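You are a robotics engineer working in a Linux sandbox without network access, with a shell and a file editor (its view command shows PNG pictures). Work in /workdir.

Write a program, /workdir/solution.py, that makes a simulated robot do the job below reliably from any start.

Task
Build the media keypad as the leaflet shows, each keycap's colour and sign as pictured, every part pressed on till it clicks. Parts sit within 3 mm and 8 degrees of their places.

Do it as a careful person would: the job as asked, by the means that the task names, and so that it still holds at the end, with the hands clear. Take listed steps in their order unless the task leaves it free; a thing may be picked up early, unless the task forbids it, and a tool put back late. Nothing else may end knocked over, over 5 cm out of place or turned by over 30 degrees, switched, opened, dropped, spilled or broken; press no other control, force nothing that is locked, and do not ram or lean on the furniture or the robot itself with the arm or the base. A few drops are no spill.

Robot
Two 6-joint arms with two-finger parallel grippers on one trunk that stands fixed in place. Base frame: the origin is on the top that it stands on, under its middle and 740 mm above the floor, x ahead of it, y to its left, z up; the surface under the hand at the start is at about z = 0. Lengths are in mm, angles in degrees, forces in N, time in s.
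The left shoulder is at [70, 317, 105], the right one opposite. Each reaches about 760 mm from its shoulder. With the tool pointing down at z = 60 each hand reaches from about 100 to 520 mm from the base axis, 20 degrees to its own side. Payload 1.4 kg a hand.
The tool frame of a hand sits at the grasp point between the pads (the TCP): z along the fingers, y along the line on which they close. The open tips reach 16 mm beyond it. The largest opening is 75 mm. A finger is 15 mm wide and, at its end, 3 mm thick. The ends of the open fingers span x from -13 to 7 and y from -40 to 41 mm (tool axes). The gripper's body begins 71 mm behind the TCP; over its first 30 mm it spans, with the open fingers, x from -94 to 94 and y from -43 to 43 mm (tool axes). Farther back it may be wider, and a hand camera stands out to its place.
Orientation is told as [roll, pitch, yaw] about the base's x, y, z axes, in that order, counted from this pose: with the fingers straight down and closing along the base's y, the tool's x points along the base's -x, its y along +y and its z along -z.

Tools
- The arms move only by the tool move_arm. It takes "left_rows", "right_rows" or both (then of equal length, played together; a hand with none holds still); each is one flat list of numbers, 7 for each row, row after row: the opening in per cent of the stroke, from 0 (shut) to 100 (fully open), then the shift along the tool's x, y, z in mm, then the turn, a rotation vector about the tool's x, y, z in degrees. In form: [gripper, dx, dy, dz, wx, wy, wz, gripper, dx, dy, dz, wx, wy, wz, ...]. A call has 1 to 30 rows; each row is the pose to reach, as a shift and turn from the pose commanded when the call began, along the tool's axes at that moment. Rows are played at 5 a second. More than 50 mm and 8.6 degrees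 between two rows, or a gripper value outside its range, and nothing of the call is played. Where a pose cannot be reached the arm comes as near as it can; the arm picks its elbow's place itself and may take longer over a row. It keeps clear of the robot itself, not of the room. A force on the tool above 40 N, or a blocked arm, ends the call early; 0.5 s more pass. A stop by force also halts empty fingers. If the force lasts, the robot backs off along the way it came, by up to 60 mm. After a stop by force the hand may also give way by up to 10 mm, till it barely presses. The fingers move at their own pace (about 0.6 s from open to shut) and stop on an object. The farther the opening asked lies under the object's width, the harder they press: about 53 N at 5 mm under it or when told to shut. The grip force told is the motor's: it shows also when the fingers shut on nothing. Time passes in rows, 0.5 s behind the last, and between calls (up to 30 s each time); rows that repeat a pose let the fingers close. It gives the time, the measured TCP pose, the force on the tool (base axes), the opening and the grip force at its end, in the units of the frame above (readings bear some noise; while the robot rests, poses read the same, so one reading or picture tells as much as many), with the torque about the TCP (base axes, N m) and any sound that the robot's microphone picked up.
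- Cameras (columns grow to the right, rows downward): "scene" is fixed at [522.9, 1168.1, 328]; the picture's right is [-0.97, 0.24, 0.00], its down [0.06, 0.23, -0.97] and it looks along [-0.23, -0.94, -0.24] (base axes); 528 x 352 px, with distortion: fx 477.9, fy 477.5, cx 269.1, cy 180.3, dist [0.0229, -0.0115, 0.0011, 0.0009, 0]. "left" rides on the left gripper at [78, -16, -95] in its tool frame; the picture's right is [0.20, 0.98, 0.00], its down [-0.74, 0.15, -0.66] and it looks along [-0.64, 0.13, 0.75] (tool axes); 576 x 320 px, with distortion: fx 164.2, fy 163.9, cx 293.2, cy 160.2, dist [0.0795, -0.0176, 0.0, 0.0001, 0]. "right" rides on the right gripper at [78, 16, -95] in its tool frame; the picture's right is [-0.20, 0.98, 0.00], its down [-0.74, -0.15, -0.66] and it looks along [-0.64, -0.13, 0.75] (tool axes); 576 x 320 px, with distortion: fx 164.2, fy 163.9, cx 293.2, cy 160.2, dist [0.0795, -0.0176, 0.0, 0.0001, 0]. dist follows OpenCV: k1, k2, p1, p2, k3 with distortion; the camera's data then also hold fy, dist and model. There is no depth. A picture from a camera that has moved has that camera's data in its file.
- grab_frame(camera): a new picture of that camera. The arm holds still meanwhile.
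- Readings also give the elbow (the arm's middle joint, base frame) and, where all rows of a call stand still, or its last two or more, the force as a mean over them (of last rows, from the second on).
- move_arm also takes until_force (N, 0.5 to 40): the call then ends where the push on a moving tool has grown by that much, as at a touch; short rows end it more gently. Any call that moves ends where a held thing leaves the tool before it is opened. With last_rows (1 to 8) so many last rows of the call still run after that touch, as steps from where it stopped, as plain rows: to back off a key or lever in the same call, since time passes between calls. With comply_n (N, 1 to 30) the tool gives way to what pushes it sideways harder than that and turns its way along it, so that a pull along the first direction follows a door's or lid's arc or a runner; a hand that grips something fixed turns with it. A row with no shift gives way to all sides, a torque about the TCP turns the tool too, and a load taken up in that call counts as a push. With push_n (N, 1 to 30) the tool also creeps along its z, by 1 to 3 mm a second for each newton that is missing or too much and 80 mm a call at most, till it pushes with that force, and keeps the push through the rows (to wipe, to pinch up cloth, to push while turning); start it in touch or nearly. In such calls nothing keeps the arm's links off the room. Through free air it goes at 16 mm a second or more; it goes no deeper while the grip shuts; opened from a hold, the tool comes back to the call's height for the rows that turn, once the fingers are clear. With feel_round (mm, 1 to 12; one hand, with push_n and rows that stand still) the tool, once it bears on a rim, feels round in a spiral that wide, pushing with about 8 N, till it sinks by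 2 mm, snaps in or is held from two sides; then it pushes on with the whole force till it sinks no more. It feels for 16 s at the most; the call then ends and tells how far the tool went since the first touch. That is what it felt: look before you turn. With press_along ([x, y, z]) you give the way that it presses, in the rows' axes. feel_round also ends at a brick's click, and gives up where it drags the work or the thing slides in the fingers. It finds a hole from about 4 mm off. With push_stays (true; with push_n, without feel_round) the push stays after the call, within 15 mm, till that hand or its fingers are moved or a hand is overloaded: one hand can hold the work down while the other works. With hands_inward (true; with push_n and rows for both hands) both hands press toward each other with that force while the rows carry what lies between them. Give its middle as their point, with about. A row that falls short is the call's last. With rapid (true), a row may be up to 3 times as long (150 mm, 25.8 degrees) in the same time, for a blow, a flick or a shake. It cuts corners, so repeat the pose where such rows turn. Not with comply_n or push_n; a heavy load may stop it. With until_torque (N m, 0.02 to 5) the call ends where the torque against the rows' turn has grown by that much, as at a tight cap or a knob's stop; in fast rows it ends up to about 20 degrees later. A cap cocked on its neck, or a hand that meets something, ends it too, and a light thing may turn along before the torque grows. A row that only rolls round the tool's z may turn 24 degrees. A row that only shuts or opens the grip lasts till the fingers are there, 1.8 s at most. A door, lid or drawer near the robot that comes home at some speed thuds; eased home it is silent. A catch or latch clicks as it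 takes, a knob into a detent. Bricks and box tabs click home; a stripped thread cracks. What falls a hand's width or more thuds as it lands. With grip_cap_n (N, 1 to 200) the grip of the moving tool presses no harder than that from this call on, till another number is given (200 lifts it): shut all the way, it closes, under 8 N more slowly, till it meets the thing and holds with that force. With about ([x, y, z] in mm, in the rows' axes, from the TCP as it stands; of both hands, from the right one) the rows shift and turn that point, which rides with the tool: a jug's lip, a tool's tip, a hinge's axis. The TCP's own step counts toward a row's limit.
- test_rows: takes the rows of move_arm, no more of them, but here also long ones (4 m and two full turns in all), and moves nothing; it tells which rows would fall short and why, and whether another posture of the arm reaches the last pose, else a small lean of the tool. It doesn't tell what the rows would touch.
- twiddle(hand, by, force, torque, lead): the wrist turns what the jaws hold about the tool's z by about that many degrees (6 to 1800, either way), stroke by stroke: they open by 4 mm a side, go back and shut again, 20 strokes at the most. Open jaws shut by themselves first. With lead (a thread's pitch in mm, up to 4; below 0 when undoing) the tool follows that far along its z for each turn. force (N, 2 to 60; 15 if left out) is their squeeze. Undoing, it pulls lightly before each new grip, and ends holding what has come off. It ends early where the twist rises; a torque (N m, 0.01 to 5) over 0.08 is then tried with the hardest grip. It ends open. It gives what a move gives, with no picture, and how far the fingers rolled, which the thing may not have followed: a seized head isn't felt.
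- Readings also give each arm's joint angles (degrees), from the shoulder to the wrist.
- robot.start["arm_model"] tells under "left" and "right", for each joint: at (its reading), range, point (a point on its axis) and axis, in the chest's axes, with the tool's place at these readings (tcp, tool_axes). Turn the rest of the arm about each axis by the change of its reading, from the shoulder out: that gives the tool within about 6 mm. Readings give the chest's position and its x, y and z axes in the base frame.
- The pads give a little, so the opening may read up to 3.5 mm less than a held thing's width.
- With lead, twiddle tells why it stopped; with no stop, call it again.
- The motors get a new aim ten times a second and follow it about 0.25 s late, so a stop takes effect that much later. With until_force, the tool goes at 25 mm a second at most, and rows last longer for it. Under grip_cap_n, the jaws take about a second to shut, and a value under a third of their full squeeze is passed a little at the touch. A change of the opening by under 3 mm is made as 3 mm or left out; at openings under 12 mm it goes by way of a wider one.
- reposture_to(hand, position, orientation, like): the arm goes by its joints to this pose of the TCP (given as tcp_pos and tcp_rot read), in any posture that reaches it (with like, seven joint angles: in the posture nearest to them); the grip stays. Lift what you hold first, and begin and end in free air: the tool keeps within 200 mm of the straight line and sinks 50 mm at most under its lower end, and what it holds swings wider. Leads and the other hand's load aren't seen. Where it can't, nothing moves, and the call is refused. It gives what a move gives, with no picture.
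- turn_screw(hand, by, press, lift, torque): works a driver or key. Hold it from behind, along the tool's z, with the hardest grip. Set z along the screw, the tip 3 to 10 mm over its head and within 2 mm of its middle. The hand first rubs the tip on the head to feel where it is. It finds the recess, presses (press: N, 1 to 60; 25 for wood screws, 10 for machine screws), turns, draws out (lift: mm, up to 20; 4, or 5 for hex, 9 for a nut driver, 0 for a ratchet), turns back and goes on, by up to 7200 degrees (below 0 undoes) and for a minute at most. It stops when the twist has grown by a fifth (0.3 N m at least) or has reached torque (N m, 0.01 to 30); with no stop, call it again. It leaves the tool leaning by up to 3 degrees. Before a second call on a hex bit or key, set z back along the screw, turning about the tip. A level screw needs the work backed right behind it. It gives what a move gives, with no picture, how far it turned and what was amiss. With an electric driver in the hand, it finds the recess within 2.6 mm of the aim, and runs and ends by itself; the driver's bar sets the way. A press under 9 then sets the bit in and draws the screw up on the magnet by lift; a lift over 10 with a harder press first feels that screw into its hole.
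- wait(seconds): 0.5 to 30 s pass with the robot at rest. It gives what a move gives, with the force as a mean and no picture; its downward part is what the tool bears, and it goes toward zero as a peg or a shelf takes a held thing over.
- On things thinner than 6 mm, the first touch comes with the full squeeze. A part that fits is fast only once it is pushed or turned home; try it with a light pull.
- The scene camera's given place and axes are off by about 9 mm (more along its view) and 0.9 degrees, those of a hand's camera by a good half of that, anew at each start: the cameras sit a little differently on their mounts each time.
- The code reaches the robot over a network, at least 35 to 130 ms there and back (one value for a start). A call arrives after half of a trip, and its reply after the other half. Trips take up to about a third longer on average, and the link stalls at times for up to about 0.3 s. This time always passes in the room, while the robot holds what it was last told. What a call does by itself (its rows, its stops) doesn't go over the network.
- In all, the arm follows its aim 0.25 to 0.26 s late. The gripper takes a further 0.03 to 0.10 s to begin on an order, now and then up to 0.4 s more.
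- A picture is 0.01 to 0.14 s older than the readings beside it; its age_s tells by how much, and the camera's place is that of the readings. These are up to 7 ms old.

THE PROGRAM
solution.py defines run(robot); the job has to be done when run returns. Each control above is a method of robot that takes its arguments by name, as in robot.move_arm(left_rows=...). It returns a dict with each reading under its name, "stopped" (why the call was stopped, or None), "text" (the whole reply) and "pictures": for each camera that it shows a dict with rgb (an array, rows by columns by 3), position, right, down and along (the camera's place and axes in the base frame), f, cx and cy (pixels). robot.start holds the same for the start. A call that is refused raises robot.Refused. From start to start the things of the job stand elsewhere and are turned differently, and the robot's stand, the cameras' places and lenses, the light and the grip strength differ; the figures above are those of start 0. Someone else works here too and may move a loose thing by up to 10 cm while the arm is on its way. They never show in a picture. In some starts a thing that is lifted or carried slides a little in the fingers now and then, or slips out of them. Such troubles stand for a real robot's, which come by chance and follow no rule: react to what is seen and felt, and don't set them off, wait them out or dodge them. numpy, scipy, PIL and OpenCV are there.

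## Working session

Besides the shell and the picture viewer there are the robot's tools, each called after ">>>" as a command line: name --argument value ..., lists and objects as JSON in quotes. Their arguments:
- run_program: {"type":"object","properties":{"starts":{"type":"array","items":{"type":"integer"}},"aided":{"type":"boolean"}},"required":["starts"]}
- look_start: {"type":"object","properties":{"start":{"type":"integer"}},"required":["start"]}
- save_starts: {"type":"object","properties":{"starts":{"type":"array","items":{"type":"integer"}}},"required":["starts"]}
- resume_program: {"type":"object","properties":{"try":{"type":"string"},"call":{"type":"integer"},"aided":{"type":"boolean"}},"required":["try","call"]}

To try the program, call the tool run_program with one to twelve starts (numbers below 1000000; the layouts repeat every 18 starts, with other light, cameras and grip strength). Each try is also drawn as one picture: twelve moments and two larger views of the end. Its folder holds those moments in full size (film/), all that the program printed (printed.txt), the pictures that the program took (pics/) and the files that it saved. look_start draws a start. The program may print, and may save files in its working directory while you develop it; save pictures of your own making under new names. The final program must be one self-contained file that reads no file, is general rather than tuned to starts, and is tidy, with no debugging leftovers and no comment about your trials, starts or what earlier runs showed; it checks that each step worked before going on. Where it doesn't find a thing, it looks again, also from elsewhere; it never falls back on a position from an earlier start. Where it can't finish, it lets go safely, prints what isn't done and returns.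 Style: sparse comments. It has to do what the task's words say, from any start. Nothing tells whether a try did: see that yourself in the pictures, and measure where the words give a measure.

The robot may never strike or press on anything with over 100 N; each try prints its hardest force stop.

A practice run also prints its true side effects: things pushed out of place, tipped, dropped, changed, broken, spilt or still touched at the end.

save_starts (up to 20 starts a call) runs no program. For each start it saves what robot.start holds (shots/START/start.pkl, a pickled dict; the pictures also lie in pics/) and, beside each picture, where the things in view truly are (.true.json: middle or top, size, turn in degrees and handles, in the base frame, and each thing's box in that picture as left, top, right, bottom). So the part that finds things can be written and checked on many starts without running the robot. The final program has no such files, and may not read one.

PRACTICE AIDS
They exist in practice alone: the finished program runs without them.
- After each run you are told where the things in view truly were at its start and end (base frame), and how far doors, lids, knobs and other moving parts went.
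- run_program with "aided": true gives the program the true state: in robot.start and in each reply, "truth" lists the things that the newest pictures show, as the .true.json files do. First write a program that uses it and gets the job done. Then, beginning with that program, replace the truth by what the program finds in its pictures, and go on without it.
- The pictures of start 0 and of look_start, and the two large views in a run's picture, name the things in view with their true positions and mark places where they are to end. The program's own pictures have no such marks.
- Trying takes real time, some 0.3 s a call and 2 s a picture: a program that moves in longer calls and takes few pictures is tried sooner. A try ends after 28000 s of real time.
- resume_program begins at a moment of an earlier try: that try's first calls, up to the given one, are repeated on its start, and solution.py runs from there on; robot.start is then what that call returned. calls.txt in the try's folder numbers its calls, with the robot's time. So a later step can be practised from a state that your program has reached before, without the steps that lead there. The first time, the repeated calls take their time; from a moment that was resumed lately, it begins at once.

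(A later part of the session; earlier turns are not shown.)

```bash
cd /workdir
cat src/a_geom.py src/b_models.py src/c_fit.py
```

```text
import copy
import heapq
import itertools
import math

import cv2
import numpy as np
from scipy.spatial.transform import Rotation

X, Y, Z = np.eye(3)


def turn(vector):
    """Rotation matrix of a rotation vector in degrees."""
    return cv2.Rodrigues(np.radians(np.asarray(vector, float)))[0]


def turn_vector(R):
    sine = np.array([R[2, 1] - R[1, 2], R[0, 2] - R[2, 0], R[1, 0] - R[0, 1]]) / 2
    cosine = (R[0, 0] + R[1, 1] + R[2, 2] - 1) / 2
    if cosine < -0.99:
        return Rotation.from_matrix(R[:3, :3]).as_rotvec(degrees=True)
    return unit(sine) * math.degrees(math.atan2(norm(sine), cosine))


def cross(a, b):
    return a[..., [1, 2, 0]] * b[..., [2, 0, 1]] - a[..., [2, 0, 1]] * b[..., [1, 2, 0]]


def frame(R=None, p=(0, 0, 0)):
    T = np.eye(4)
    if R is not None:
        T[:3, :3] = R
    T[:3, 3] = p
    return T


def shift(x, y, z):
    return frame(None, (x, y, z))


def spin(x, y, z):
    return frame(turn((x, y, z)))


DOWN = spin(0, 180, 0)


def inverse(T):
    return frame(T[:3, :3].T, -T[:3, :3].T @ T[:3, 3])


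def place(T, points):
    return np.asarray(points, float) @ T[:3, :3].T + T[:3, 3]


def raised(pose, height):
    return shift(0, 0, height) @ pose


def nudge(T, step):
    """T moved by step[:3] and turned about its own origin by step[3:], both in the outer frame."""
    return frame(turn(step[3:]) @ T[:3, :3], T[:3, 3] + step[:3])


def offset(A, B):
    """The step that takes B to A."""
    return np.concatenate([A[:3, 3] - B[:3, 3], turn_vector(A[:3, :3] @ B[:3, :3].T)])


def norm(v):
    return math.hypot(*v)


def unit(v):
    return np.asarray(v, float) / max(norm(v), 1e-9)


def angle(a, b):
    return math.degrees(math.acos(min(max(unit(a) @ unit(b), -1), 1)))


def heading(v):
    return math.degrees(math.atan2(v[1], v[0]))


def wrap(a, period=360):
    return (a + period / 2) % period - period / 2


def swing(a, b):
    """Rotation vector of the shortest turn from direction a to direction b."""
    return unit(cross(a, b)) * angle(a, b)


def level(T, z):
    """The pose laid flat at a height."""
    return shift(*T[:2, 3], z) @ spin(0, 0, heading(T[:3, 0]))


def squared(R):
    u, _, vt = np.linalg.svd(R)
    return u @ vt


PSF, NOISE = 0.6, 20.0
PAINT = {
    "cream": (205, 190, 155), "black": (40, 36, 31), "stem": (165, 35, 28), "glass": (35, 34, 48),
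    "stripe": (215, 115, 45), "plug": (150, 135, 105), "copper": (185, 92, 22), "blue": (62, 94, 150),
    "green": (52, 118, 58), "purple": (112, 70, 128), "yellow": (205, 160, 34), "red": (165, 44, 36),
    "white": (205, 186, 160), "ink": (45, 40, 35), "chalk": (225, 205, 180),
}


class Piece:
    """A convex solid lofted through rings of points, or one flat ring."""

    def __init__(self, rings, paint, top=None):
        rings = np.asarray(rings, float)
        count, n = rings.shape[:2]
        self.points = rings.reshape(-1, 3)
        faces = [list(range((count - 1) * n, count * n))]
        faces += [[k * n + i, k * n + (i + 1) % n, k * n + n + (i + 1) % n, k * n + n + i]
                  for k in range(count - 1) for i in range(n)]
        if count > 1:
            faces.append(list(range(n - 1, -1, -1)))
        self.edges = np.array([(a, b) for face in faces for a, b in zip(face, face[1:] + face[:1])])
        self.owner = np.repeat(np.arange(len(faces)), [len(face) for face in faces])
        self.paints = [top or paint] + [paint] * (len(faces) - 1)
        self.settle()

    def settle(self):
        self.normals = np.zeros((len(self.paints), 3))
        np.add.at(self.normals, self.owner, cross(*self.points[self.edges.T]))
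        self.normals /= np.linalg.norm(self.normals, axis=1, keepdims=True)
        first = self.edges[np.searchsorted(self.owner, np.arange(len(self.paints))), 0]
        self.levels = (self.normals * self.points[first]).sum(1)
        self.low, self.high = self.points.min(0), self.points.max(0)
        self.regions = [(name, tuple(np.round(normal * 2))) if name in PAINT else (name, None)
                        for name, normal in zip(self.paints, self.normals)]

    def moved(self, T):
        other = object.__new__(Piece)
        other.points, other.edges, other.owner, other.paints = place(T, self.points), self.edges, self.owner, self.paints
        other.settle()
        return other

    def distance(self, eye):
        gap = np.maximum(np.maximum(self.low - eye, eye - self.high), 0)
        return round(gap[2], 3), gap[0] ** 2 + gap[1] ** 2


class Model:
    def __init__(self, pieces):
        self.pieces = pieces
        self.corners = np.vstack([p.points for p in pieces if p.paints[0] != "mask"])
        self.radius = float(np.linalg.norm(self.corners, axis=1).max())


def oblong(z, w, d=None, at=(0, 0)):
    d = w if d is None else d
    return [(at[0] + a * w / 2, at[1] + b * d / 2, z) for a, b in ((1, 1), (-1, 1), (-1, -1), (1, -1))]


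def circle(z, width, at=(0, 0), n=12):
    turns = np.arange(n) * 2 * math.pi / n
    return [(at[0] + width / 2 * math.cos(a), at[1] + width / 2 * math.sin(a), z) for a in turns]


CASE_HEIGHT, HOLDER_HEIGHT, TRAY_FLOOR = 16.8, 12.0, 4.0
HOLES = [(-23 + 19 * i, y) for y in (19.05, -19.05) for i in (-1, 0, 1)]
SLOT, SLOT_BODY, SHAFT = (38.0, 25.0), (38.0, 20.0), (38.0, -19.5)
SOCKETS = [(-25.5 + 48 * i, y) for y in (24, -24) for i in (-1, 0, 1)]
SIGNS = {"blue": (180, "skip"), "green": (0, "plain"), "purple": (0, "skip"),
         "yellow": (-90, "plain"), "red": (90, "eject"), "white": (90, "plain")}


def switch_model():
    return Model([Piece([oblong(-6.2, 10.5), oblong(-4.4, 13.5), oblong(0, 13.5)], "black"),
                  Piece([oblong(0, 15.6), oblong(2.8, 15.6), oblong(6.4, 12.5)], "cream"),
                  Piece([oblong(6.4, 6.4), oblong(6.67, 6.4)], "stem"),
                  Piece([oblong(6.67, 4.1, 1.24), oblong(10, 4.1, 1.24)], "stem"),
                  Piece([oblong(6.67, 1.24, 4.1), oblong(10, 1.24, 4.1)], "stem")])


def cap_model(colour):
    direction, sign = SIGNS[colour]
    width, length, at, bar = {"plain": (7.7, 6.0, 0, None), "skip": (7.05, 4.4, -0.37, (1.65, 3.0)),
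                              "eject": (7.5, 4.7, 1.87, (1.84, -2.34))}[sign]
    rings = [[(at + length / 2, 0, 0), (at - length / 2, width / 2, 0), (at - length / 2, -width / 2, 0)]]
    rings += [oblong(0, bar[0], width, (bar[1], 0))] if bar else []
    ink = "ink" if colour in ("white", "yellow") else "chalk"
    marks = [Piece([place(shift(0, 0, 9.92) @ spin(0, 0, direction), ring)], ink) for ring in rings]
    socket = Piece([oblong(-0.02, 4.2)[::-1]], "ink")
    return Model([Piece([oblong(0, 18), oblong(4.4, 18), oblong(9.9, 15.05)], colour), socket] + marks)


def display_model():
    return Model([Piece([oblong(0, 34, 20), oblong(9.8, 34, 20), oblong(10.4, 32.8, 18.8)], "black"),
                  Piece([oblong(10.42, 28.5, 11.7, (0, 2.5))], "glass"),
                  Piece([oblong(10.4, 28, 2.1, (0, -7)), oblong(10.8, 28, 2.1, (0, -7))], "stripe"),
                  Piece([oblong(z, 10.8 - less, 2.4 - less, (0, 4.9)) for z, less in ((-6.6, 0.8), (-5.1, 0), (0, 0))],
                        "plug")])


def knob_model():
    return Model([Piece([circle(0, 22, n=16), circle(13.3, 22, n=16), circle(14.8, 19.6, n=16)], "copper"),
                  Piece([circle(-0.02, 7)[::-1]], "ink")])


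def case_model(extra=()):
    """The plate's openings only: its glossy rim shows no steady edge."""
    pieces = [Piece([oblong(-1, 140, 100)], "mask"), Piece([oblong(-0.5, 116, 66, (0, 3))], "plate"),
              Piece([oblong(0.01, 11.2, 2.8, SLOT)], "black"),
              Piece([circle(0, 13, SHAFT), circle(14, 9, SHAFT)], "mask")]
    return Model(pieces + [Piece([oblong(0.01, 13.5, at=at)], "hole") for at in HOLES] + list(extra))


def holder_model():
    pieces = [Piece([oblong(-14, 212, 108), oblong(-6, 204, 100)], "mask"),
              Piece([oblong(-6, 204, 100), oblong(0, 204, 100)], "side", top="top"),
              Piece([oblong(0.01, 11.2, 2.8, (72, 5.1))], "black")]
    return Model(pieces + [Piece([oblong(0.01, 14, at=at)], "hole") for at in SOCKETS])


FINGER = np.array([(-52, -64, 8, 3.3, 24.9, 3.8), (-25, -41.2, 8.45, 1.36, 12.8, 2.26),
                   (-5, -22, 6.9, 0.26, 6.9, 0.34), (16, -4.2, 7.9, 0, 2.77, 0)])


def finger_pieces(width, paint="finger", more=0.0):
    """Both fingers in the hand's frame, as wedges from the root to the tip."""
    sections = FINGER.copy()
    sections[-1, 0] += more
    pieces = []
    for side in (1, -1):
        rings = [[(x, side * (width / 2 + y), z) for x, y in (
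            (front + more, outer + more), (back - more, rear + 1 + more), (back - more, rear - more),
            (front + more, inner - more))][::side] for z, back, front, inner, outer, rear in sections]
        pieces += [Piece(pair, paint) for pair in zip(rings, rings[1:])]
    return pieces + [Piece([oblong(-90, 20, 130 + width, (10, 0)), oblong(-50, 20, 130 + width, (10, 0))], "mask")]


def blur(image, sigma):
    return cv2.GaussianBlur(image, (0, 0), sigma, borderType=cv2.BORDER_REPLICATE)


def ramp(value, low, high):
    return np.clip((value - low) / (high - low), 0, 1)


def local_colour(rgb, weight, sigma):
    """The colours of the weighted pixels, spread smoothly over the whole patch."""
    both = np.dstack([rgb * weight[..., None], weight])
    h, w = weight.shape
    wide = blur(cv2.resize(both, (w // 3 + 1, h // 3 + 1), interpolation=cv2.INTER_AREA), sigma)
    mix = blur(both, sigma) + 0.02 * cv2.resize(wide, (w, h)) + 1e-4 * both.mean((0, 1))
    return mix[..., :3] / (mix[..., 3:] + 1e-12)


class Lens:
    def __init__(self, picture):
        self.f, self.centre = picture["f"], np.array([picture["cx"], picture["cy"]])
        self.focal = np.array([picture["f"], picture.get("fy", picture["f"])])
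        self.dist = np.asarray(picture.get("dist", np.zeros(5)), float)
        self.shape = picture["rgb"].shape[:2]
        pixels = np.dstack(np.meshgrid(np.arange(self.shape[1]), np.arange(self.shape[0])))
        goal = (pixels - self.centre) / self.focal
        xy = goal.copy()
        for _ in range(25):
            xy += goal - self.distort(xy)
        self.rays = np.dstack([xy, np.ones(self.shape)]).astype(np.float32)
        self.reach = 1.1 * float(np.linalg.norm(xy, axis=2).max())

    def distort(self, xy):
        k1, k2, p1, p2, k3 = self.dist
        x, y = xy[..., 0], xy[..., 1]
        r = x * x + y * y
        gain = 1 + r * (k1 + r * (k2 + r * k3))
        return np.stack([x * gain + 2 * p1 * x * y + p2 * (r + 2 * x * x),
                         y * gain + 2 * p2 * x * y + p1 * (r + 2 * y * y)], -1)

    def project(self, points):
        xy = points[..., :2] / np.maximum(points[..., 2:], 1.0)
        beyond = np.maximum(np.linalg.norm(xy, axis=-1, keepdims=True) / self.reach, 1)
        return self.distort(xy / beyond) * beyond * self.focal + self.centre


class Patch:
    """The part of a picture in which a model is compared with what is seen."""

    def __init__(self, view, model, around, scale, ground):
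        self.view, self.model, self.scale = view, model, scale
        uv, margin = view.pixels(around), 5 + 4 * scale
        size = np.array(view.lens.shape[::-1])
        self.origin = np.clip(np.floor(uv.min(0)) - margin, 0, size - 8 * scale).astype(int)
        end = np.clip(np.ceil(uv.max(0)) + margin, self.origin + 8 * scale, size).astype(int)
        self.size = (end - self.origin) // scale
        self.rgb, self.rays = self.cut(view.rgb), self.cut(view.lens.rays)
        self.valid = self.cut(view.valid) > 0.99
        self.bare, self.suited = np.minimum(sum(self.cut(view.looks[look]) for look in ground), 1), {}
        self.ground = self.valid & (self.bare > 0.8)
        if self.ground.mean() < 0.15:
            self.ground = self.valid
        self.sigma = math.hypot(PSF / scale, 0.5) if scale > 1 else PSF
        if scale > 1:
            self.rgb = blur(self.rgb, 0.5)

    def cut(self, image):
        (x, y), (w, h), k = self.origin, self.size, self.scale
        part = np.ascontiguousarray(image[y:y + h * k, x:x + w * k], np.float32)
        return cv2.resize(part, (int(w), int(h)), interpolation=cv2.INTER_AREA) if k > 1 else part

    def draw(self, pose):
        """Each region's share of each pixel, and the inverse depth."""
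        model, lens = self.model, self.view.lens
        T = inverse(self.view.pose) @ pose
        eye = inverse(T)[:3, 3]
        clear = np.ones(self.size[::-1], np.float32)
        depth = np.zeros_like(clear)
        shares = {}
        for piece in sorted(model.pieces, key=lambda p: p.distance(eye)):
            gaps = piece.normals @ eye - piece.levels
            front = np.flatnonzero(gaps > 0.05)
            points = place(T, piece.points)
            uv = (lens.project(points) - self.origin + 0.5) / self.scale - 0.5
            x0, y0 = np.maximum(np.floor(uv.min(0)).astype(int) - 2, 0)
            x1, y1 = np.minimum(np.ceil(uv.max(0)).astype(int) + 3, self.size)
            if x1 <= x0 or y1 <= y0 or not len(front) or points[:, 2].max() < 5:
                continue
            box = np.s_[y0:y1, x0:x1]
            rays = self.rays[box].reshape(-1, 3).T
            edges = np.flatnonzero(gaps[piece.owner] > 0.05)
            planes = cross(points[piece.edges[edges, 1]], points[piece.edges[edges, 0]])
            planes *= lens.f / self.scale / (np.linalg.norm(planes[:, :2], axis=1, keepdims=True) + 1e-9)
            outside = np.clip(0.5 - planes.astype(np.float32) @ rays, 0, 1)
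            cover = np.maximum(1 - (piece.owner[edges] == front[:, None]).astype(np.float32) @ outside, 0)
            total = cover.sum(0)
            cover *= clear[box].ravel() / np.maximum(total, 1)
            slopes = (-(piece.normals[front] @ T[:3, :3].T) / gaps[front, None]).astype(np.float32)
            near, far = 1 / np.maximum([points[:, 2].min(), points[:, 2].max()], 20)
            depth[box] += (np.clip(slopes @ rays, far, near) * cover).sum(0).reshape(y1 - y0, -1)
            clear[box] *= 1 - np.minimum(total, 1).reshape(y1 - y0, -1)
            for face, part in zip(front, cover):
                region = piece.regions[face]
                if region not in shares:
                    shares[region] = np.zeros_like(clear)
                shares[region][box] += part.reshape(y1 - y0, -1)
        return shares, clear, depth

    def compare(self, pose):
        """The misfit of each pixel, its weight, the synthetic picture and the inverse depth."""
        shares, clear, depth = self.draw(pose)
        clear = blur(clear, self.sigma)
        shares = {region: blur(share, self.sigma) for region, share in shares.items()}
        weight = self.valid.astype(np.float32)
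        for region in [r for r in shares if r[0] == "mask"]:
            weight *= shares.pop(region) < 0.03
        drawn = clear[..., None] * local_colour(self.rgb, weight * self.ground * (clear > 0.93), 2.0)
        for region in [r for r in shares if r[1] is None]:
            share = shares.pop(region)
            drawn += share[..., None] * local_colour(self.rgb, weight * (share > 0.9), 1.5)
        strain, self.colours = 0.0, {}
        inside = (clear < 0.99) & (weight > 0)
        if shares and inside.any():
            names = list(shares)
            stack = np.stack([shares[name] for name in names], -1)
            colours, strain = paint(names, stack[inside], (self.rgb - drawn)[inside], self.view.light, self.scale)
            drawn += stack @ colours
            self.colours = dict(zip(names, colours))
        self.inside, self.strain = inside, strain
        return self.rgb - drawn, weight, drawn, blur(depth, 1.5) / (blur(1 - clear, 1.3) + 1e-6), clear

    def suits(self, name):
        """For each pixel: 1 where it has a material's colour, less where another, -1 where it is ground."""
        if name not in self.suited:
            colour = np.array(PAINT[name], np.float32)
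            shade = np.clip(self.rgb @ colour / (colour @ colour), 0.45, 1.5)[..., None]
            apart = np.linalg.norm(self.rgb - shade * colour, axis=2) / (np.linalg.norm(self.rgb, axis=2) + 50)
            alike = ramp(-apart, -0.3, -0.1)
            doubtful = alike * {"stripe": 1, "white": 0.7}.get(name, 0)
            self.suited[name] = ((1 - self.bare) * (1.1 * alike - 0.1) + self.bare * (doubtful - 1)) * self.valid
        return self.suited[name]

    def slide(self, pose, reach):
        """The best match of the model's colours within some pixels, and the shift that gives it."""
        shares = {}
        for (name, _), share in self.draw(pose)[0].items():
            shares[name] = shares.get(name, 0) + share
        scores = np.zeros((2 * reach + 1,) * 2)
        for name, share in shares.items():
            x, y, w, h = cv2.boundingRect(np.uint8(share > 0.01))
            if w:
                suits = cv2.copyMakeBorder(self.suits(name), *[reach] * 4, cv2.BORDER_CONSTANT)
                scores += cv2.matchTemplate(suits[y:y + h + 2 * reach, x:x + w + 2 * reach], share[y:y + h, x:x + w], cv2.TM_CCORR)
        return scores.max(), (np.array(np.unravel_index(scores.argmax(), scores.shape)[::-1]) - reach) * self.scale

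    def merit(self, pose):
        """How well the model's colours suit, less what stands out around it."""
        covered = 1 - self.draw(pose)[1]
        rim = (blur(covered, 3.0) > 0.03) & (blur(covered, 1.0) < 0.03) & self.valid
        return self.slide(pose, 0)[0] / ((covered * (0.3 + 0.7 * self.valid)).sum() + 5) - (1 - self.bare)[rim].sum() / (rim.sum() + 1)

    def equations(self, pose, soft):
        misfit, weight, drawn, depth, clear = self.compare(pose)
        error = (misfit ** 2).sum(2) / soft ** 2
        self.cost = float((weight * np.log1p(np.minimum(error, 8))).sum() + self.strain / soft ** 2)
        self.area = float(self.inside.sum())
        self.misfit = math.sqrt(float(np.minimum(error, 8)[self.inside].sum()) / max(self.area, 1)) * soft
        gu, gv = (cv2.Sobel(drawn, cv2.CV_32F, a, 1 - a, ksize=1, scale=0.5) for a in (1, 0))
        use = (clear < 0.98) & (weight > 0) & ((gu ** 2 + gv ** 2).sum(2) > 4)
        rays, near = self.rays[use], np.clip(depth[use], 1e-3, 0.05)[:, None]
        R, p = self.view.pose[:3, :3], self.view.pose[:3, 3]
        arm = (rays / near) @ R.T + p - pose[:3, 3]
        rates = []
        for axis in (0, 1):
            pull = (R[:, axis] - rays[:, axis:axis + 1] * R[:, 2]) * near * self.view.lens.f / self.scale
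            rates.append(np.hstack([pull, np.radians(cross(arm, pull))]))
        J = -(gu[use][..., None] * rates[0][:, None] + gv[use][..., None] * rates[1][:, None])
        w = (1 / (1 + error[use]) / NOISE ** 2)[:, None, None]
        J, weighted = J.reshape(-1, 6), (J * w).reshape(-1, 6)
        return weighted.T @ J, weighted.T @ misfit[use].ravel()


def paint(regions, shares, seen, light, scale):
    """Face colours that explain the pixels best while staying near their materials' colours."""
    n = len(regions)
    base = np.array([PAINT[name] for name, _ in regions], float) * light
    same = np.array([[a[0] == b[0] for b in regions] for a in regions], float)
    shade = np.einsum("ia,jb->iajb", base, base) * (0.35 ** 2 * same + 0.25 ** 2 * np.eye(n))[:, None, :, None]
    tint = 0.1 * np.linalg.norm(base, axis=1) / 2 + 6
    spread = shade.reshape(3 * n, 3 * n) + np.kron(np.outer(tint, tint) * (same + 0.3 * np.eye(n)), np.eye(3))
    stiffness = np.linalg.inv(spread) * (2 * NOISE / scale) ** 2
    gram = (shares.T @ shares).astype(float)
    change = np.linalg.solve(np.kron(gram, np.eye(3)) + stiffness, (shares.T @ seen - gram @ base).ravel())
    return (base + change.reshape(n, 3)).astype(np.float32), float(change @ stiffness @ change)


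class Fit:
    """The pose of a model that matches one or more views best, near a guess."""

    def __init__(self, model, views, guess, slack, plan=((2, 4), (1, 8)), prior=None, around=None, ground=()):
        self.pose = guess
        prior = guess if prior is None else prior
        slack = np.repeat(slack, 3) if len(slack) == 2 else np.asarray(slack)
        stiffness = np.diag(1.0 / slack ** 2) if slack.ndim == 1 else slack
        for scale, rounds in plan:
            points = place(self.pose, model.corners) if around is None else around
            patches = [Patch(view, model, points, scale, ground) for view in views]
            for left in range(rounds, -1, -1):
                parts = [patch.equations(self.pose, 50 if scale > 1 else 30) for patch in patches]
                self.information = sum(part[0] for part in parts)
                pull = sum(part[1] for part in parts) + stiffness @ offset(prior, self.pose)
                step = np.linalg.solve(self.information + stiffness + 0.03 * np.eye(6), pull)
                if not left or max(norm(step[:3]), norm(step[3:]) * model.radius / 57) < 0.03 * scale ** 2:
                    break
                self.pose = nudge(self.pose, step * min(1.3, 4 * scale / norm(step[:3]), 12 / norm(step[3:])))
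        self.patches = patches
        self.cost = sum(patch.cost for patch in patches)
        self.area = sum(patch.area for patch in patches)
        self.misfit = max(patch.misfit for patch in patches)
```

```bash
cd /workdir; cat src/d_arm.py src/e_hand.py; cat dev/rec.py dev/x0.py dev/f1.py
```

```text
class Arm:
    """Kinematics of the left arm, from the robot's own description."""

    JOINTS = [0, 1, 3, 4, 5, 6]

    def __init__(self, start):
        model, chest = start["arm_model"]["left"], np.array(start["chest position"])
        self.rest, self.limits, self.points, self.axes = (
            np.array(model[key], float)[self.JOINTS] for key in ("at", "range", "point", "axis"))
        self.points += chest
        self.axes /= np.linalg.norm(self.axes, axis=1, keepdims=True)
        self.tool = frame(squared(np.array(model["tool_axes"]).T), model["tcp"] + chest)
        self.root = self.points[0] * (1, 1, 0)
        gap = self.points[4] - self.points[5]
        self.wrist = place(inverse(self.tool), self.points[5] + self.axes[5] * (gap @ self.axes[5]))
        self.length = np.linalg.norm(np.diff([*self.points[1:4], place(self.tool, self.wrist)], axis=0), axis=1).sum()

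    def chain(self, q):
        """The tool's pose, and a point and the direction of each joint's axis."""
        R, t = np.eye(3), np.zeros(3)
        points, axes = np.empty((6, 3)), np.empty((6, 3))
        for i, step in enumerate(self.axes * (q - self.rest)[:, None]):
            points[i], axes[i] = R @ self.points[i] + t, R @ self.axes[i]
            R = R @ turn(step)
            t = points[i] - R @ self.points[i]
        return frame(R, t) @ self.tool, points, axes

    def pose(self, q):
        return self.chain(q)[0]

    def rates(self, q, point=None):
        """The tool's pose, and how a point on it shifts and turns for a degree of each joint."""
        T, points, axes = self.chain(q)
        return T, np.vstack([np.radians(cross(axes, (T[:3, 3] if point is None else point) - points)).T, axes.T])

    def solve(self, T, near=None):
        """Joint angles for a pose, or None if it lies beyond the arm's length."""
        if norm(place(T, self.wrist) - self.points[1]) > self.length:
            return None
        if near is None:
            swung = heading(place(T, self.wrist) - self.root) - heading(place(self.tool, self.wrist) - self.root)
            near = np.array([self.rest[0] + wrap(swung) * self.axes[0, 2], 35, 120, 50, 90, 0])
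            near[5] = turn_vector(T[:3, :3] @ self.pose(near)[:3, :3].T) @ self.chain(near)[2][5]
        q = np.array(near, float)
        for _ in range(25):
            now, J = self.rates(q)
            error = offset(T, now)
            if norm(error) < 0.01:
                q[5] = wrap(q[5])
                return q
            step = np.linalg.solve(J.T @ J + 1e-4 * np.eye(6), J.T @ error)
            q += step * min(1, 25 / np.abs(step).max())
        return None

    def room(self, q):
        """Degrees left to the nearest joint limit."""
        return -99 if q is None else float(np.minimum(q - self.limits[:, 0], self.limits[:, 1] - q).min())

    def weight(self, q):
        """Gravity's torque at each joint."""
        T, p, axes = self.chain(q)
        centres = np.array([(p[1] + p[2]) / 2, (p[2] + p[3]) / 2, p[3], p[5], place(T, (-44, 0, -95))])
        loads = np.triu(np.ones((6, 5)), -1) * [1.4, 1.0, 0.5, 0.4, 0.7] * 9.81e-3
        return (cross(loads @ centres - loads.sum(1)[:, None] * p, -Z) * axes).sum(1)




PLAY = np.array([0.21, 0.52, 0.48, 0.24, 0.26, 0.24])
STRAIGHT = 52.0


class Sight:
    """The case or the holder as one view shows it, in the hand's frame."""

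    def __init__(self, name, height, view, fit):
        self.name, self.height, self.q, self.side = name, height, view.q, view.side
        self.seen, self.information, self.cost = inverse(view.hand) @ fit.pose, fit.information, fit.cost / fit.area


class Gauge:
    """Learns from flat things on the table how the true arm differs from its readings."""

    def __init__(self, arm):
        self.arm, self.marks = arm, {}
        self.state = np.r_[0, -1, 0, 0, 0, 0, 0, 0.06, 0.08, 0.7, 0, 0, 0.14, 0, 0, 0, 0.08, 0.08, -2.2, 1.5, 0, -0.2, 0, 0]
        self.spread = np.diag(np.r_[0, [2.0] * 5, 0, 0.08, 0.1, 0.3, 0.2, 0, 0.04, 0, 0, 0.03, 0.05, 0.04,
                                    [1.2] * 3, [0.3] * 3] ** 2)

    def bend(self, q, side):
        return self.state[:6] + self.state[6:12] * self.arm.weight(q) - self.state[12:18] * side

    def flange(self):
        return nudge(np.eye(4), self.state[18:24])

    def hand(self, q, side):
        return self.arm.pose(q + self.bend(q, side)) @ self.flange()

    def mark(self, name):
        x, y, z, yaw = self.state[self.marks[name]]
        return shift(x, y, z) @ spin(0, 0, yaw)

    def rates(self, q, side, point):
        """How each unknown shifts and turns the hand at a point, and how each joint does."""
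        hand, J = self.hand(q, side), self.arm.rates(q + self.bend(q, side), point)[1]
        R, H = hand[:3, :3], np.zeros((6, len(self.state)))
        H[:, :18] = np.hstack([J, J * self.arm.weight(q), -J * side])
        H[:3, 18:21], H[3:, 21:24] = R, R
        H[:3, 21:24] = np.radians(cross(R.T, point - hand[:3, 3])).T
        return H, J

    def agreed(self, views):
        """The gauge taught by those views, one sight of each, that agree best; and their number."""
        options = [(0, 0, self)]
        for first, sights in enumerate(views):
            for lead in sights:
                score, count, gauge = 0, 0, self
                for choices in [[lead]] + views[first + 1:] + views[:first]:
                    steps = [(*gauge.taught(sight), sight) for sight in choices]
                    steps = [(2 - (surprise / 6) ** 2 - 5 * min(sight.cost, 0.3), taught)
                             for taught, surprise, sight in steps if surprise < 6.5]
                    if steps:
                        gain, gauge = max(steps, key=lambda step: step[0])
                        score, count = score + gain, count + 1
                options.append((score, count, gauge))
        return max(options, key=lambda option: option[0])[:0:-1]

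    def taught(self, sight):
        """The gauge after a sight, and how unlikely that sight was, in standard deviations."""
        gauge = copy.copy(self)
        gauge.marks = dict(self.marks)
        return gauge, gauge.learn(sight)

    def learn(self, sight):
        name, q, side, seen = sight.name, sight.q, sight.side, sight.seen
        if name not in self.marks:
            pose = self.hand(q, side) @ seen
            self.marks[name] = np.arange(4) + len(self.state)
            self.state = np.r_[self.state, pose[:2, 3], sight.height, heading(pose[:3, 0])]
            self.spread = np.pad(self.spread, (0, 4))
            self.spread[self.marks[name], self.marks[name]] = np.array([100, 100, 0.3, 30]) ** 2
        before = self.state.copy()
        for _ in range(3):
            pose = self.hand(q, side) @ seen
            H, J = self.rates(q, side, pose[:3, 3])
            H[[0, 1, 2, 5], self.marks[name]] = -1
            noise = 4 * np.linalg.inv(sight.information + 1e-3 * np.eye(6)) + 0.07 ** 2 * J @ J.T
            noise += np.diag(np.repeat([0.4, 0.15], 3) ** 2)
            surprise = offset(self.mark(name), pose) + H @ (self.state - before)
            total = H @ self.spread @ H.T + noise
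            gain = self.spread @ H.T @ np.linalg.inv(total)
            self.state = before + gain @ surprise
        self.spread = self.spread - gain @ total @ gain.T
        return math.sqrt(surprise @ np.linalg.solve(total, surprise))


class Hand:
    """The left hand: where it truly is, how to move it, and what its camera sees."""

    def __init__(self, robot):
        self.robot, self.arm = robot, Arm(robot.start)
        self.gauge = Gauge(self.arm)
        self.q, self.lag, self.side, self.opening = self.arm.rest, np.zeros(6), np.zeros(6), 75.0
        self.snapped, self.barred = False, []
        self.note(robot.start, self.q)
        view = View(robot.start["pictures"]["left"])
        self.lens, self.balance, self.mount = view.lens, None, None
        self.drawn_mount = inverse(self.arm.pose(self.q)) @ view.pose

    def note(self, reply, aim):
        R = Rotation.from_euler("xyz", reply["left_tcp_rot"], degrees=True).as_matrix() @ np.diag([-1.0, 1, -1])
        self.reply, self.width = reply, reply["left_width"]
        self.force = np.array(reply.get("left_mean force") or reply["left_force"])
        self.blocked = self.force[2] > 2.2
        self.snapped |= any(sound in str(reply.get("heard")) for sound in ("snap", "click"))
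        self.follow(frame(R, reply["left_tcp_pos"]), np.array(reply["left_joint angles"])[Arm.JOINTS], aim)

    def follow(self, tool, rough, aim):
        q = self.arm.solve(tool, rough)
        q = rough if q is None or np.abs(q - rough).max() > 1 else q
        self.side = np.clip(self.side + (q - self.q) / 0.15, -1, 1)
        trail = np.where(np.abs(q - self.q) > 0.15, np.sign(q - self.q), aim - q)
        self.q, self.lag = q, np.clip(trail, -PLAY, PLAY)

    @property
    def pose(self):
        return self.gauge.hand(self.q, self.side)

    @property
    def give(self):
        """How far the arm yields to each newton that presses on the hand from below."""
        return 0.036 * float(np.square(self.arm.rates(self.q)[1][2]).sum())

    def joints(self, pose, near=None):
        """The readings at which the hand is at that pose, or None."""
        q = self.arm.solve(pose @ inverse(self.gauge.flange()), near)
        return None if q is None else q - self.gauge.bend(q, 0)

    def rows(self, poses):
        steps = [inverse(poses[0]) @ pose for pose in poses[1:]]
        return [float(v) for step in steps for v in (self.opening / 0.75, *step[:3, 3], *turn_vector(step))]

    def clears(self, pose):
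        """Asks the robot whether the arm keeps off its own body at a pose near the shoulder."""
        inward = (self.arm.root - pose[:3, 3]) * (1, 1, 0)
        if norm(inward) > 230:
            return True
        q = self.joints(shift(*unit(inward) * 3) @ raised(pose, -5))
        if q is None or any(np.abs(q - other).max() < 2.5 for other in self.barred):
            return False
        rows = self.rows([self.arm.pose(between) for between in np.linspace(self.q + self.lag, q, 5)])
        if "no clear posture" in self.robot.test_rows(left_rows=rows)["text"]:
            self.barred.append(q)
            return False
        return True

    def send(self, aims, sunk=None, **options):
        """Commands joint angles; a hand that bears on something has its command sunk into it, which is taken back."""
        sunk = self.blocked * min(self.force[2], 6) * self.give if sunk is None else sunk
        aims = aims + aims[-1:] * int(np.clip(4 + (STRAIGHT - aims[-1][2]) / 6, 0, 4))
        poses = [raised(self.arm.pose(self.q + self.lag), -sunk)]
        for first in range(0, len(aims), 24):
            poses = poses[-1:]
            for aim in aims[first:first + 24]:
                step = offset(self.arm.pose(aim), poses[-1])
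                count = int(max(norm(step[:3]) / 47, norm(step[3:]) / 8)) + 1
                poses += [nudge(poses[-1], step * (i + 1) / count) for i in range(count)]
            try:
                self.note(self.robot.move_arm(left_rows=self.rows(poses), **options), aim)
            except self.robot.Refused:
                return False
            if self.reply["stopped"]:
                return False
        return True

    def aims(self, stations, stride):
        """Commands that lead through these joint angles, leading each joint by its play."""
        aims, last = [self.q + self.lag], self.q - self.gauge.state[12:18] * self.side
        for q in stations:
            way = np.where(np.abs(q - last) > 0.04, np.sign(q - last), 0)
            lead = way * (PLAY + self.gauge.state[12:18])
            still = np.clip(aims[-1], last - 1.5 * PLAY, last + 1.5 * PLAY)
            start, aim = np.where(way, last + lead, still), np.where(way, q + lead, still)
            steps = [self.arm.rates(between)[1] @ (aim - start) for between in np.linspace(start, aim, 3)]
            rows = [max(norm(step[:3]) / stride, norm(step[3:]) / 6.5) for step in steps]
            rows.append(np.abs(aim - start)[1:4].max() / (2.5 if min(start[2], aim[2]) < STRAIGHT else 6))
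            count = int(max(rows)) + 1
            aims += list(np.linspace(start, aim, count + 1)[1:])
            last = np.where(way, q, last)
        return aims[1:]

    def go(self, poses, stride=30, rest=0, **options):
        stations = [self.joints(pose) for pose in poses]
        if any(self.arm.room(q) < 0 for q in stations):
            return False
        aims = self.aims(stations, stride)
        return self.send(aims + aims[-1:] * rest, **options)

    def creep(self, pose, point, weights):
        """The small step of the fewest joints that brings a point of the hand there; the others rest mid-play."""
        now, slack = self.pose, self.gauge.state[12:18]
        J = self.arm.rates(self.q + self.gauge.bend(self.q, self.side), place(now, point))[1] * weights[:, None]
        error = offset(pose @ shift(*point), now @ shift(*point)) * weights
        options = []
        for used in itertools.product((0, 1), repeat=6):
            A = J * used
            step = np.linalg.solve(A.T @ A + 0.05 * np.eye(6), A.T @ error)
            lead = (np.sign(step) * (PLAY + slack) - slack * self.side) * used
            risk = np.linalg.norm(J, axis=0) * (0.2 * np.abs(lead - self.lag) + 0.03) * used
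            options.append((norm(A @ step - error) ** 2 + norm(risk) ** 2 + 9 * (not any(used)), step + lead))
        return self.q + min(options, key=lambda option: option[0])[1]

    def settle(self, pose, sideways=0.6, upright=1.0, tries=6, point=(2, 0, 16)):
        """Creeps up on a pose until a point of the hand is where it belongs."""
        weights = np.array([1, 1, min(sideways / upright, 2), 0.4, 0.4, 0.4])
        for _ in range(tries):
            error = offset(pose @ shift(*point), self.pose @ shift(*point))
            if norm(error[:2]) < sideways and abs(error[2]) < upright and norm(error[3:]) < 2.2:
                return True
            if not (self.go([pose], stride=8) if norm(error) > 8 else self.send([self.creep(pose, point, weights)])):
                break
        return False

    def slant(self, point):
        """How a point moves for each millimetre that the shoulder alone lowers it."""
        rate = self.arm.rates(self.q, point)[1][:3, 1]
        return rate / -rate[2]

    def sink(self, depth, rolls=(0, 0)):
        """Lowers the hand by the shoulder alone, which keeps the other joints' play out of it; then rolls it."""
        lag = self.lag * self.blocked
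        lag[1] = max(lag[1], PLAY[1])
        turned = np.eye(6)[1] * depth / -self.arm.rates(self.q)[1][2, 1]
        aims = list(np.linspace(self.q + lag, self.q + lag + turned, int(depth / 3) + 2)[1:])
        return self.send(aims + [aims[-1] + np.eye(6)[5] * roll for roll in rolls], 0)

    def wiggle(self, force, roll):
        """Rolls to and fro while bearing down, so that a part slides down a chamfer."""
        return self.sink(max(force - self.force[2], 0) * self.give, (roll, roll, -roll, -roll) * 3 + (0, 0, 0))

    def ease(self):
        """Takes back a push without moving."""
        for _ in range(4):
            if self.force[2] > 3:
                self.stay(3, min(0.8 * self.give * self.force[2], 40))

    def stay(self, rows, sunk=0, **options):
        return self.send([self.q + self.lag] * rows, sunk, **options)

    def grip(self, opening):
        """Moves the fingers with the joints mid-play, or their shudder would shift the arm."""
        self.opening = opening
        self.send([self.q] * 3, 0)

    def look(self):
        if self.q[2] < STRAIGHT:
            self.stay(2)  # A nearly straight arm is slow to come to rest.
        view = View(self.robot.grab_frame(camera="left")["pictures"]["left"], self.lens, self.balance)
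        self.follow(view.pose @ inverse(self.drawn_mount), self.q, self.q + self.lag)
        view.q, view.side, self.balance = self.q, self.side, view.balance
        if self.mount is None:
            self.find_fingers(view)
        self.locate(view).hide(finger_pieces(self.width, more=1.0), view.hand)
        return view

    def locate(self, view):
        view.hand = self.gauge.hand(view.q, view.side)
        view.pose = view.hand @ self.mount
        return view

    def find_fingers(self, view):
        """Measures where the camera sits on the hand."""
        view.pose = self.drawn_mount
        fit = Fit(Model(finger_pieces(self.width)), [view], np.eye(4), (5, 0.1), ((8, 8), (4, 8), (2, 6), (1, 8)))
        # The pads meet things a little beyond the fingers' visible ends.
        self.mount = shift(0.8, 0, -1.2) @ inverse(fit.pose) @ self.drawn_mount
import pickle as _pk, time as _tm
np.set_printoptions(precision=2,suppress=True,linewidth=190)
class Rec:
    def __init__(s,robot):
        s._r=robot; s.start=robot.start; s.Refused=robot.Refused; s.log=[]; s.notes=[]
    def __getattr__(s,name):
        f=getattr(s._r,name)
        def call(**kw):
            o=f(**kw); s.log.append((name,kw,o)); return o
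        return call
    def note(s,*a): s.notes.append((len(s.log),)+a)
    def save(s): _pk.dump(dict(start=s.start,log=s.log,notes=s.notes),open('log.pkl','wb'))
def read_pose(r): return frame(Rotation.from_euler('xyz',r['left_tcp_rot'],degrees=True).as_matrix()@np.diag([-1.,1,-1]),r['left_tcp_pos'])
_out=open('out.txt','w'); _t0=_tm.process_time(); _R=[None]
def print(*a,**k):
    _out.write('[%d] '%len(_R[0].log)+' '.join(str(x) for x in a)+'\n'); _out.flush()
def show(fit,k=3,i=0):
    p=fit.patches[i]; m,w,dr,_,_=p.compare(fit.pose)
    im=np.hstack([p.rgb,dr*(0.3+0.7*w[...,None]),128+2*m*w[...,None]]).clip(0,255).astype(np.uint8)
    return cv2.resize(im[::-1,::-1],None,fx=k,fy=k,interpolation=cv2.INTER_NEAREST)
def keep(tag,fit): _R[0].note('fit',tag,show(fit,1))
def after(cls,name):
    def deco(f):
        old=getattr(cls,name)
        def new(s,*a,**k):
            r=old(s,*a,**k); f(s,r,*a,**k); return r
        setattr(cls,name,new)
    return deco
def A(v,n=1): return '['+' '.join('%.*f'%(n,x) for x in v)+']'
def tell(near,r=35):
    for n,k,o in _R[0].log[::-1]:
        if n=='grab_frame':
            return ' '.join('%s%s y%d t%d;'%(t['name'][:6],A(t['centre'],0),t['yaw'],t['tilt']) for t in o.get('truth',[]) if norm(np.array(t['centre'][:2])-near[:2])<r and t['name'] not in('keypad case','switch holder','keycap tray'))
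_fit=Survey.fit
def fit(s,*a,**k): s.tracked=_fit(s,*a,**k); return s.tracked
Survey.fit=fit
@after(Gauge,'agreed')
def _(s,r,views): print('agreed',r[1],'of',len(views),[A([x.cost*100 for x in v],0) for v in views[-1:]])
@after(Survey,'begin')
def _(s,r): print('survey',{n:A([*p[:2,3],heading(p[:3,0])],0) for n,p in s.places.items()},[(p.kind.name[:3],A(p.centre[:2],0),round(float(p.merit),1)) for p in s.room.parts],'cpu %d'%(_tm.process_time()-_t0))
@after(Survey,'find')
def _(s,r,name): print('found',name,A([*s.places[name][:2,3],heading(s.places[name][:3,0])],0))
_track=Survey.track
def track(s,name,view,*a):
    old=s.places[name]; r=_track(s,name,view,*a)
    print('   track',name,(A(offset(s.places[name],old)[[0,1,2,5]])+' mis %.0f'%s.tracked.misfit) if r else 'FAILED')
    return r
Survey.track=track
@after(Job,'examine')
def _(s,p,view,kind,near):
    print('  examine',p and '%s y%d t%d m%.2f fl%s lean%d moved %.1f'%(A(p.centre),heading(p.pose[:3,0]),angle(p.pose[:3,2],Z),p.merit,p.floor,p.leans,norm(p.centre-near)),tell(near,25))
@after(Job,'approach')
def _(s,r,site): g=r[1]; print('  stands in place') if g is None else print('  grasp c%.1f p%d sk%d o%.0f cov%d drop %s'%(g.cost,g.pitch,g.skew,g.opening,g.cover(),g.drop and round(g.drop,1)),'r%d'%norm((g.pose[:3,3]-s.room.arm.root)[:2]))
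@after(Job,'feel')
def _(s,r,*a):
    if not s.survey.held or norm((s.hand.pose-s.survey.places['case'])[:2,3])>60: print('  feel',r and round(r,1),'F%.0f'%s.hand.force[2])
_mh=Job.measure_hold
def mh(s,view,*a):
    h=s.survey.held; old=h.pose; _mh(s,view,*a); d=offset(h.pose,old); print('   hold step',A(d[:3]),A(d[3:]),'at',A(h.pose[:3,3]),'w %.1f'%s.hand.width,'sure',h.sure)
Job.measure_hold=mh
@after(Held,'reread')
def _(s,r,v):
    if r: print('  SIGN TURNED',A(s.votes))
_to=Job.touch_off
def to(s,*a):
    old=s.survey.held.pose; r=_to(s,*a); print('  touch off',r,A(offset(s.survey.held.pose,old)[:3])); return r
Job.touch_off=to
after(Job,'offer')(lambda s,r,*a: print('  offer %.1f'%r,'snap' if s.hand.snapped else ''))
after(Job,'tug')(lambda s,r,*a: print('  TUG',r))
after(Job,'press')(lambda s,r,*a: print('  press',r,'snap' if s.hand.snapped else ''))
@after(Planner,'put_down')
def _(s,r,site,held): print('  put down at',A(r[1][:2,3],0),'tilt hand %d part %d'%(angle(r[0][:3,2],-Z),angle((r[0]@held.pose)[:3,2],Z)))
_send=Hand.send
def send(s,*a,**k):
    r=_send(s,*a,**k); rp=s.reply
    if rp.get('stopped') or rp.get('heard'): print('   !!',rp.get('stopped'),rp.get('heard'),'F',A(s.force),'w',s.width)
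    if k.get('push_n'): where(s,'push %s'%k['push_n'])
    return r
def where(s,tag):
    J=_R[0].job; site=SITES[min(len(J.survey.seated),len(SITES)-1)]
    if 'case' in J.survey.places:
        T=inverse(J.survey.places['case']@site.pose)@s.pose; h=J.survey.held
        if norm(T[:2,3])<15: print('    ',tag,('part '+A(place(T@h.pose,(0,0,-h.kind.foot))+Z*h.kind.foot)+' t%.0f'%angle((T@h.pose)[:3,2],Z)) if h else 'tip '+A(place(T,(1.85,0,16.8))-Z*site.kind.high[2]),'F%.0f'%s.force[2])
Hand.send=send
after(Hand,'settle')(lambda s,r,*a: where(s,'settled' if r else 'unsettled'))
after(Hand,'sink')(lambda s,r,*a: where(s,'wiggled' if len(a)>1 else 'sink'))
after(Hand,'ease')(lambda s,r,*a: where(s,'eased'))
_mount=Job.mount
def mount(s,site): print('==',site.name,'t %.0f cpu %d'%(s.hand.reply.get('time',0),_tm.process_time()-_t0)); _mount(s,site)
Job.mount=mount
def run(robot):
    robot=_R[0]=Rec(robot)
    try:
        robot.job=Job(robot); work(robot.job)
    except BaseException:
        import traceback; print(traceback.format_exc()[-900:] if len(robot.log)<=LIMIT else 'LIMIT')
    robot.save()
_look=Survey.look
def look(s):
    h=s.hand; bal=h.balance; v=_look(s)
    _R[0].note('state',dict(gauge=(h.gauge.state.copy(),h.gauge.spread.copy(),dict(h.gauge.marks)),mount=h.mount,q=h.q,side=h.side,width=h.width,balance=bal,
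        seated=[x.name for x in s.seated],places=dict(s.places),parts=[(p.kind.name,p.pose) for p in s.room.parts],held=s.held and (s.held.kind.name,s.held.pose)))
    return v
Survey.look=look
_send2=Hand.send
def send(s,*a,**k):
    if len(_R[0].log)>LIMIT: raise KeyboardInterrupt
    return _send2(s,*a,**k)
Hand.send=send; LIMIT=1300
_take=Job.take
def take(s,part,grasp):
    h=s.hand; g0=h.grip; st=h.settle; rec=[]
    def settle(pose,*a,**k):
        n=len(_R[0].log); r=st(pose,*a,**k); rec[:]=[pose]; return r
    def grip(o):
        if o==0: print('  grip err',A((inverse(rec[0])@h.pose)[:3,3]),'dz %.1f'%(h.pose[2,3]-rec[0][2,3]))
        g0(o)
    h.settle,h.grip=settle,grip
    try: _take(s,part,grasp)
    finally: del h.settle,h.grip
Job.take=take
def work(job): job.work()
```

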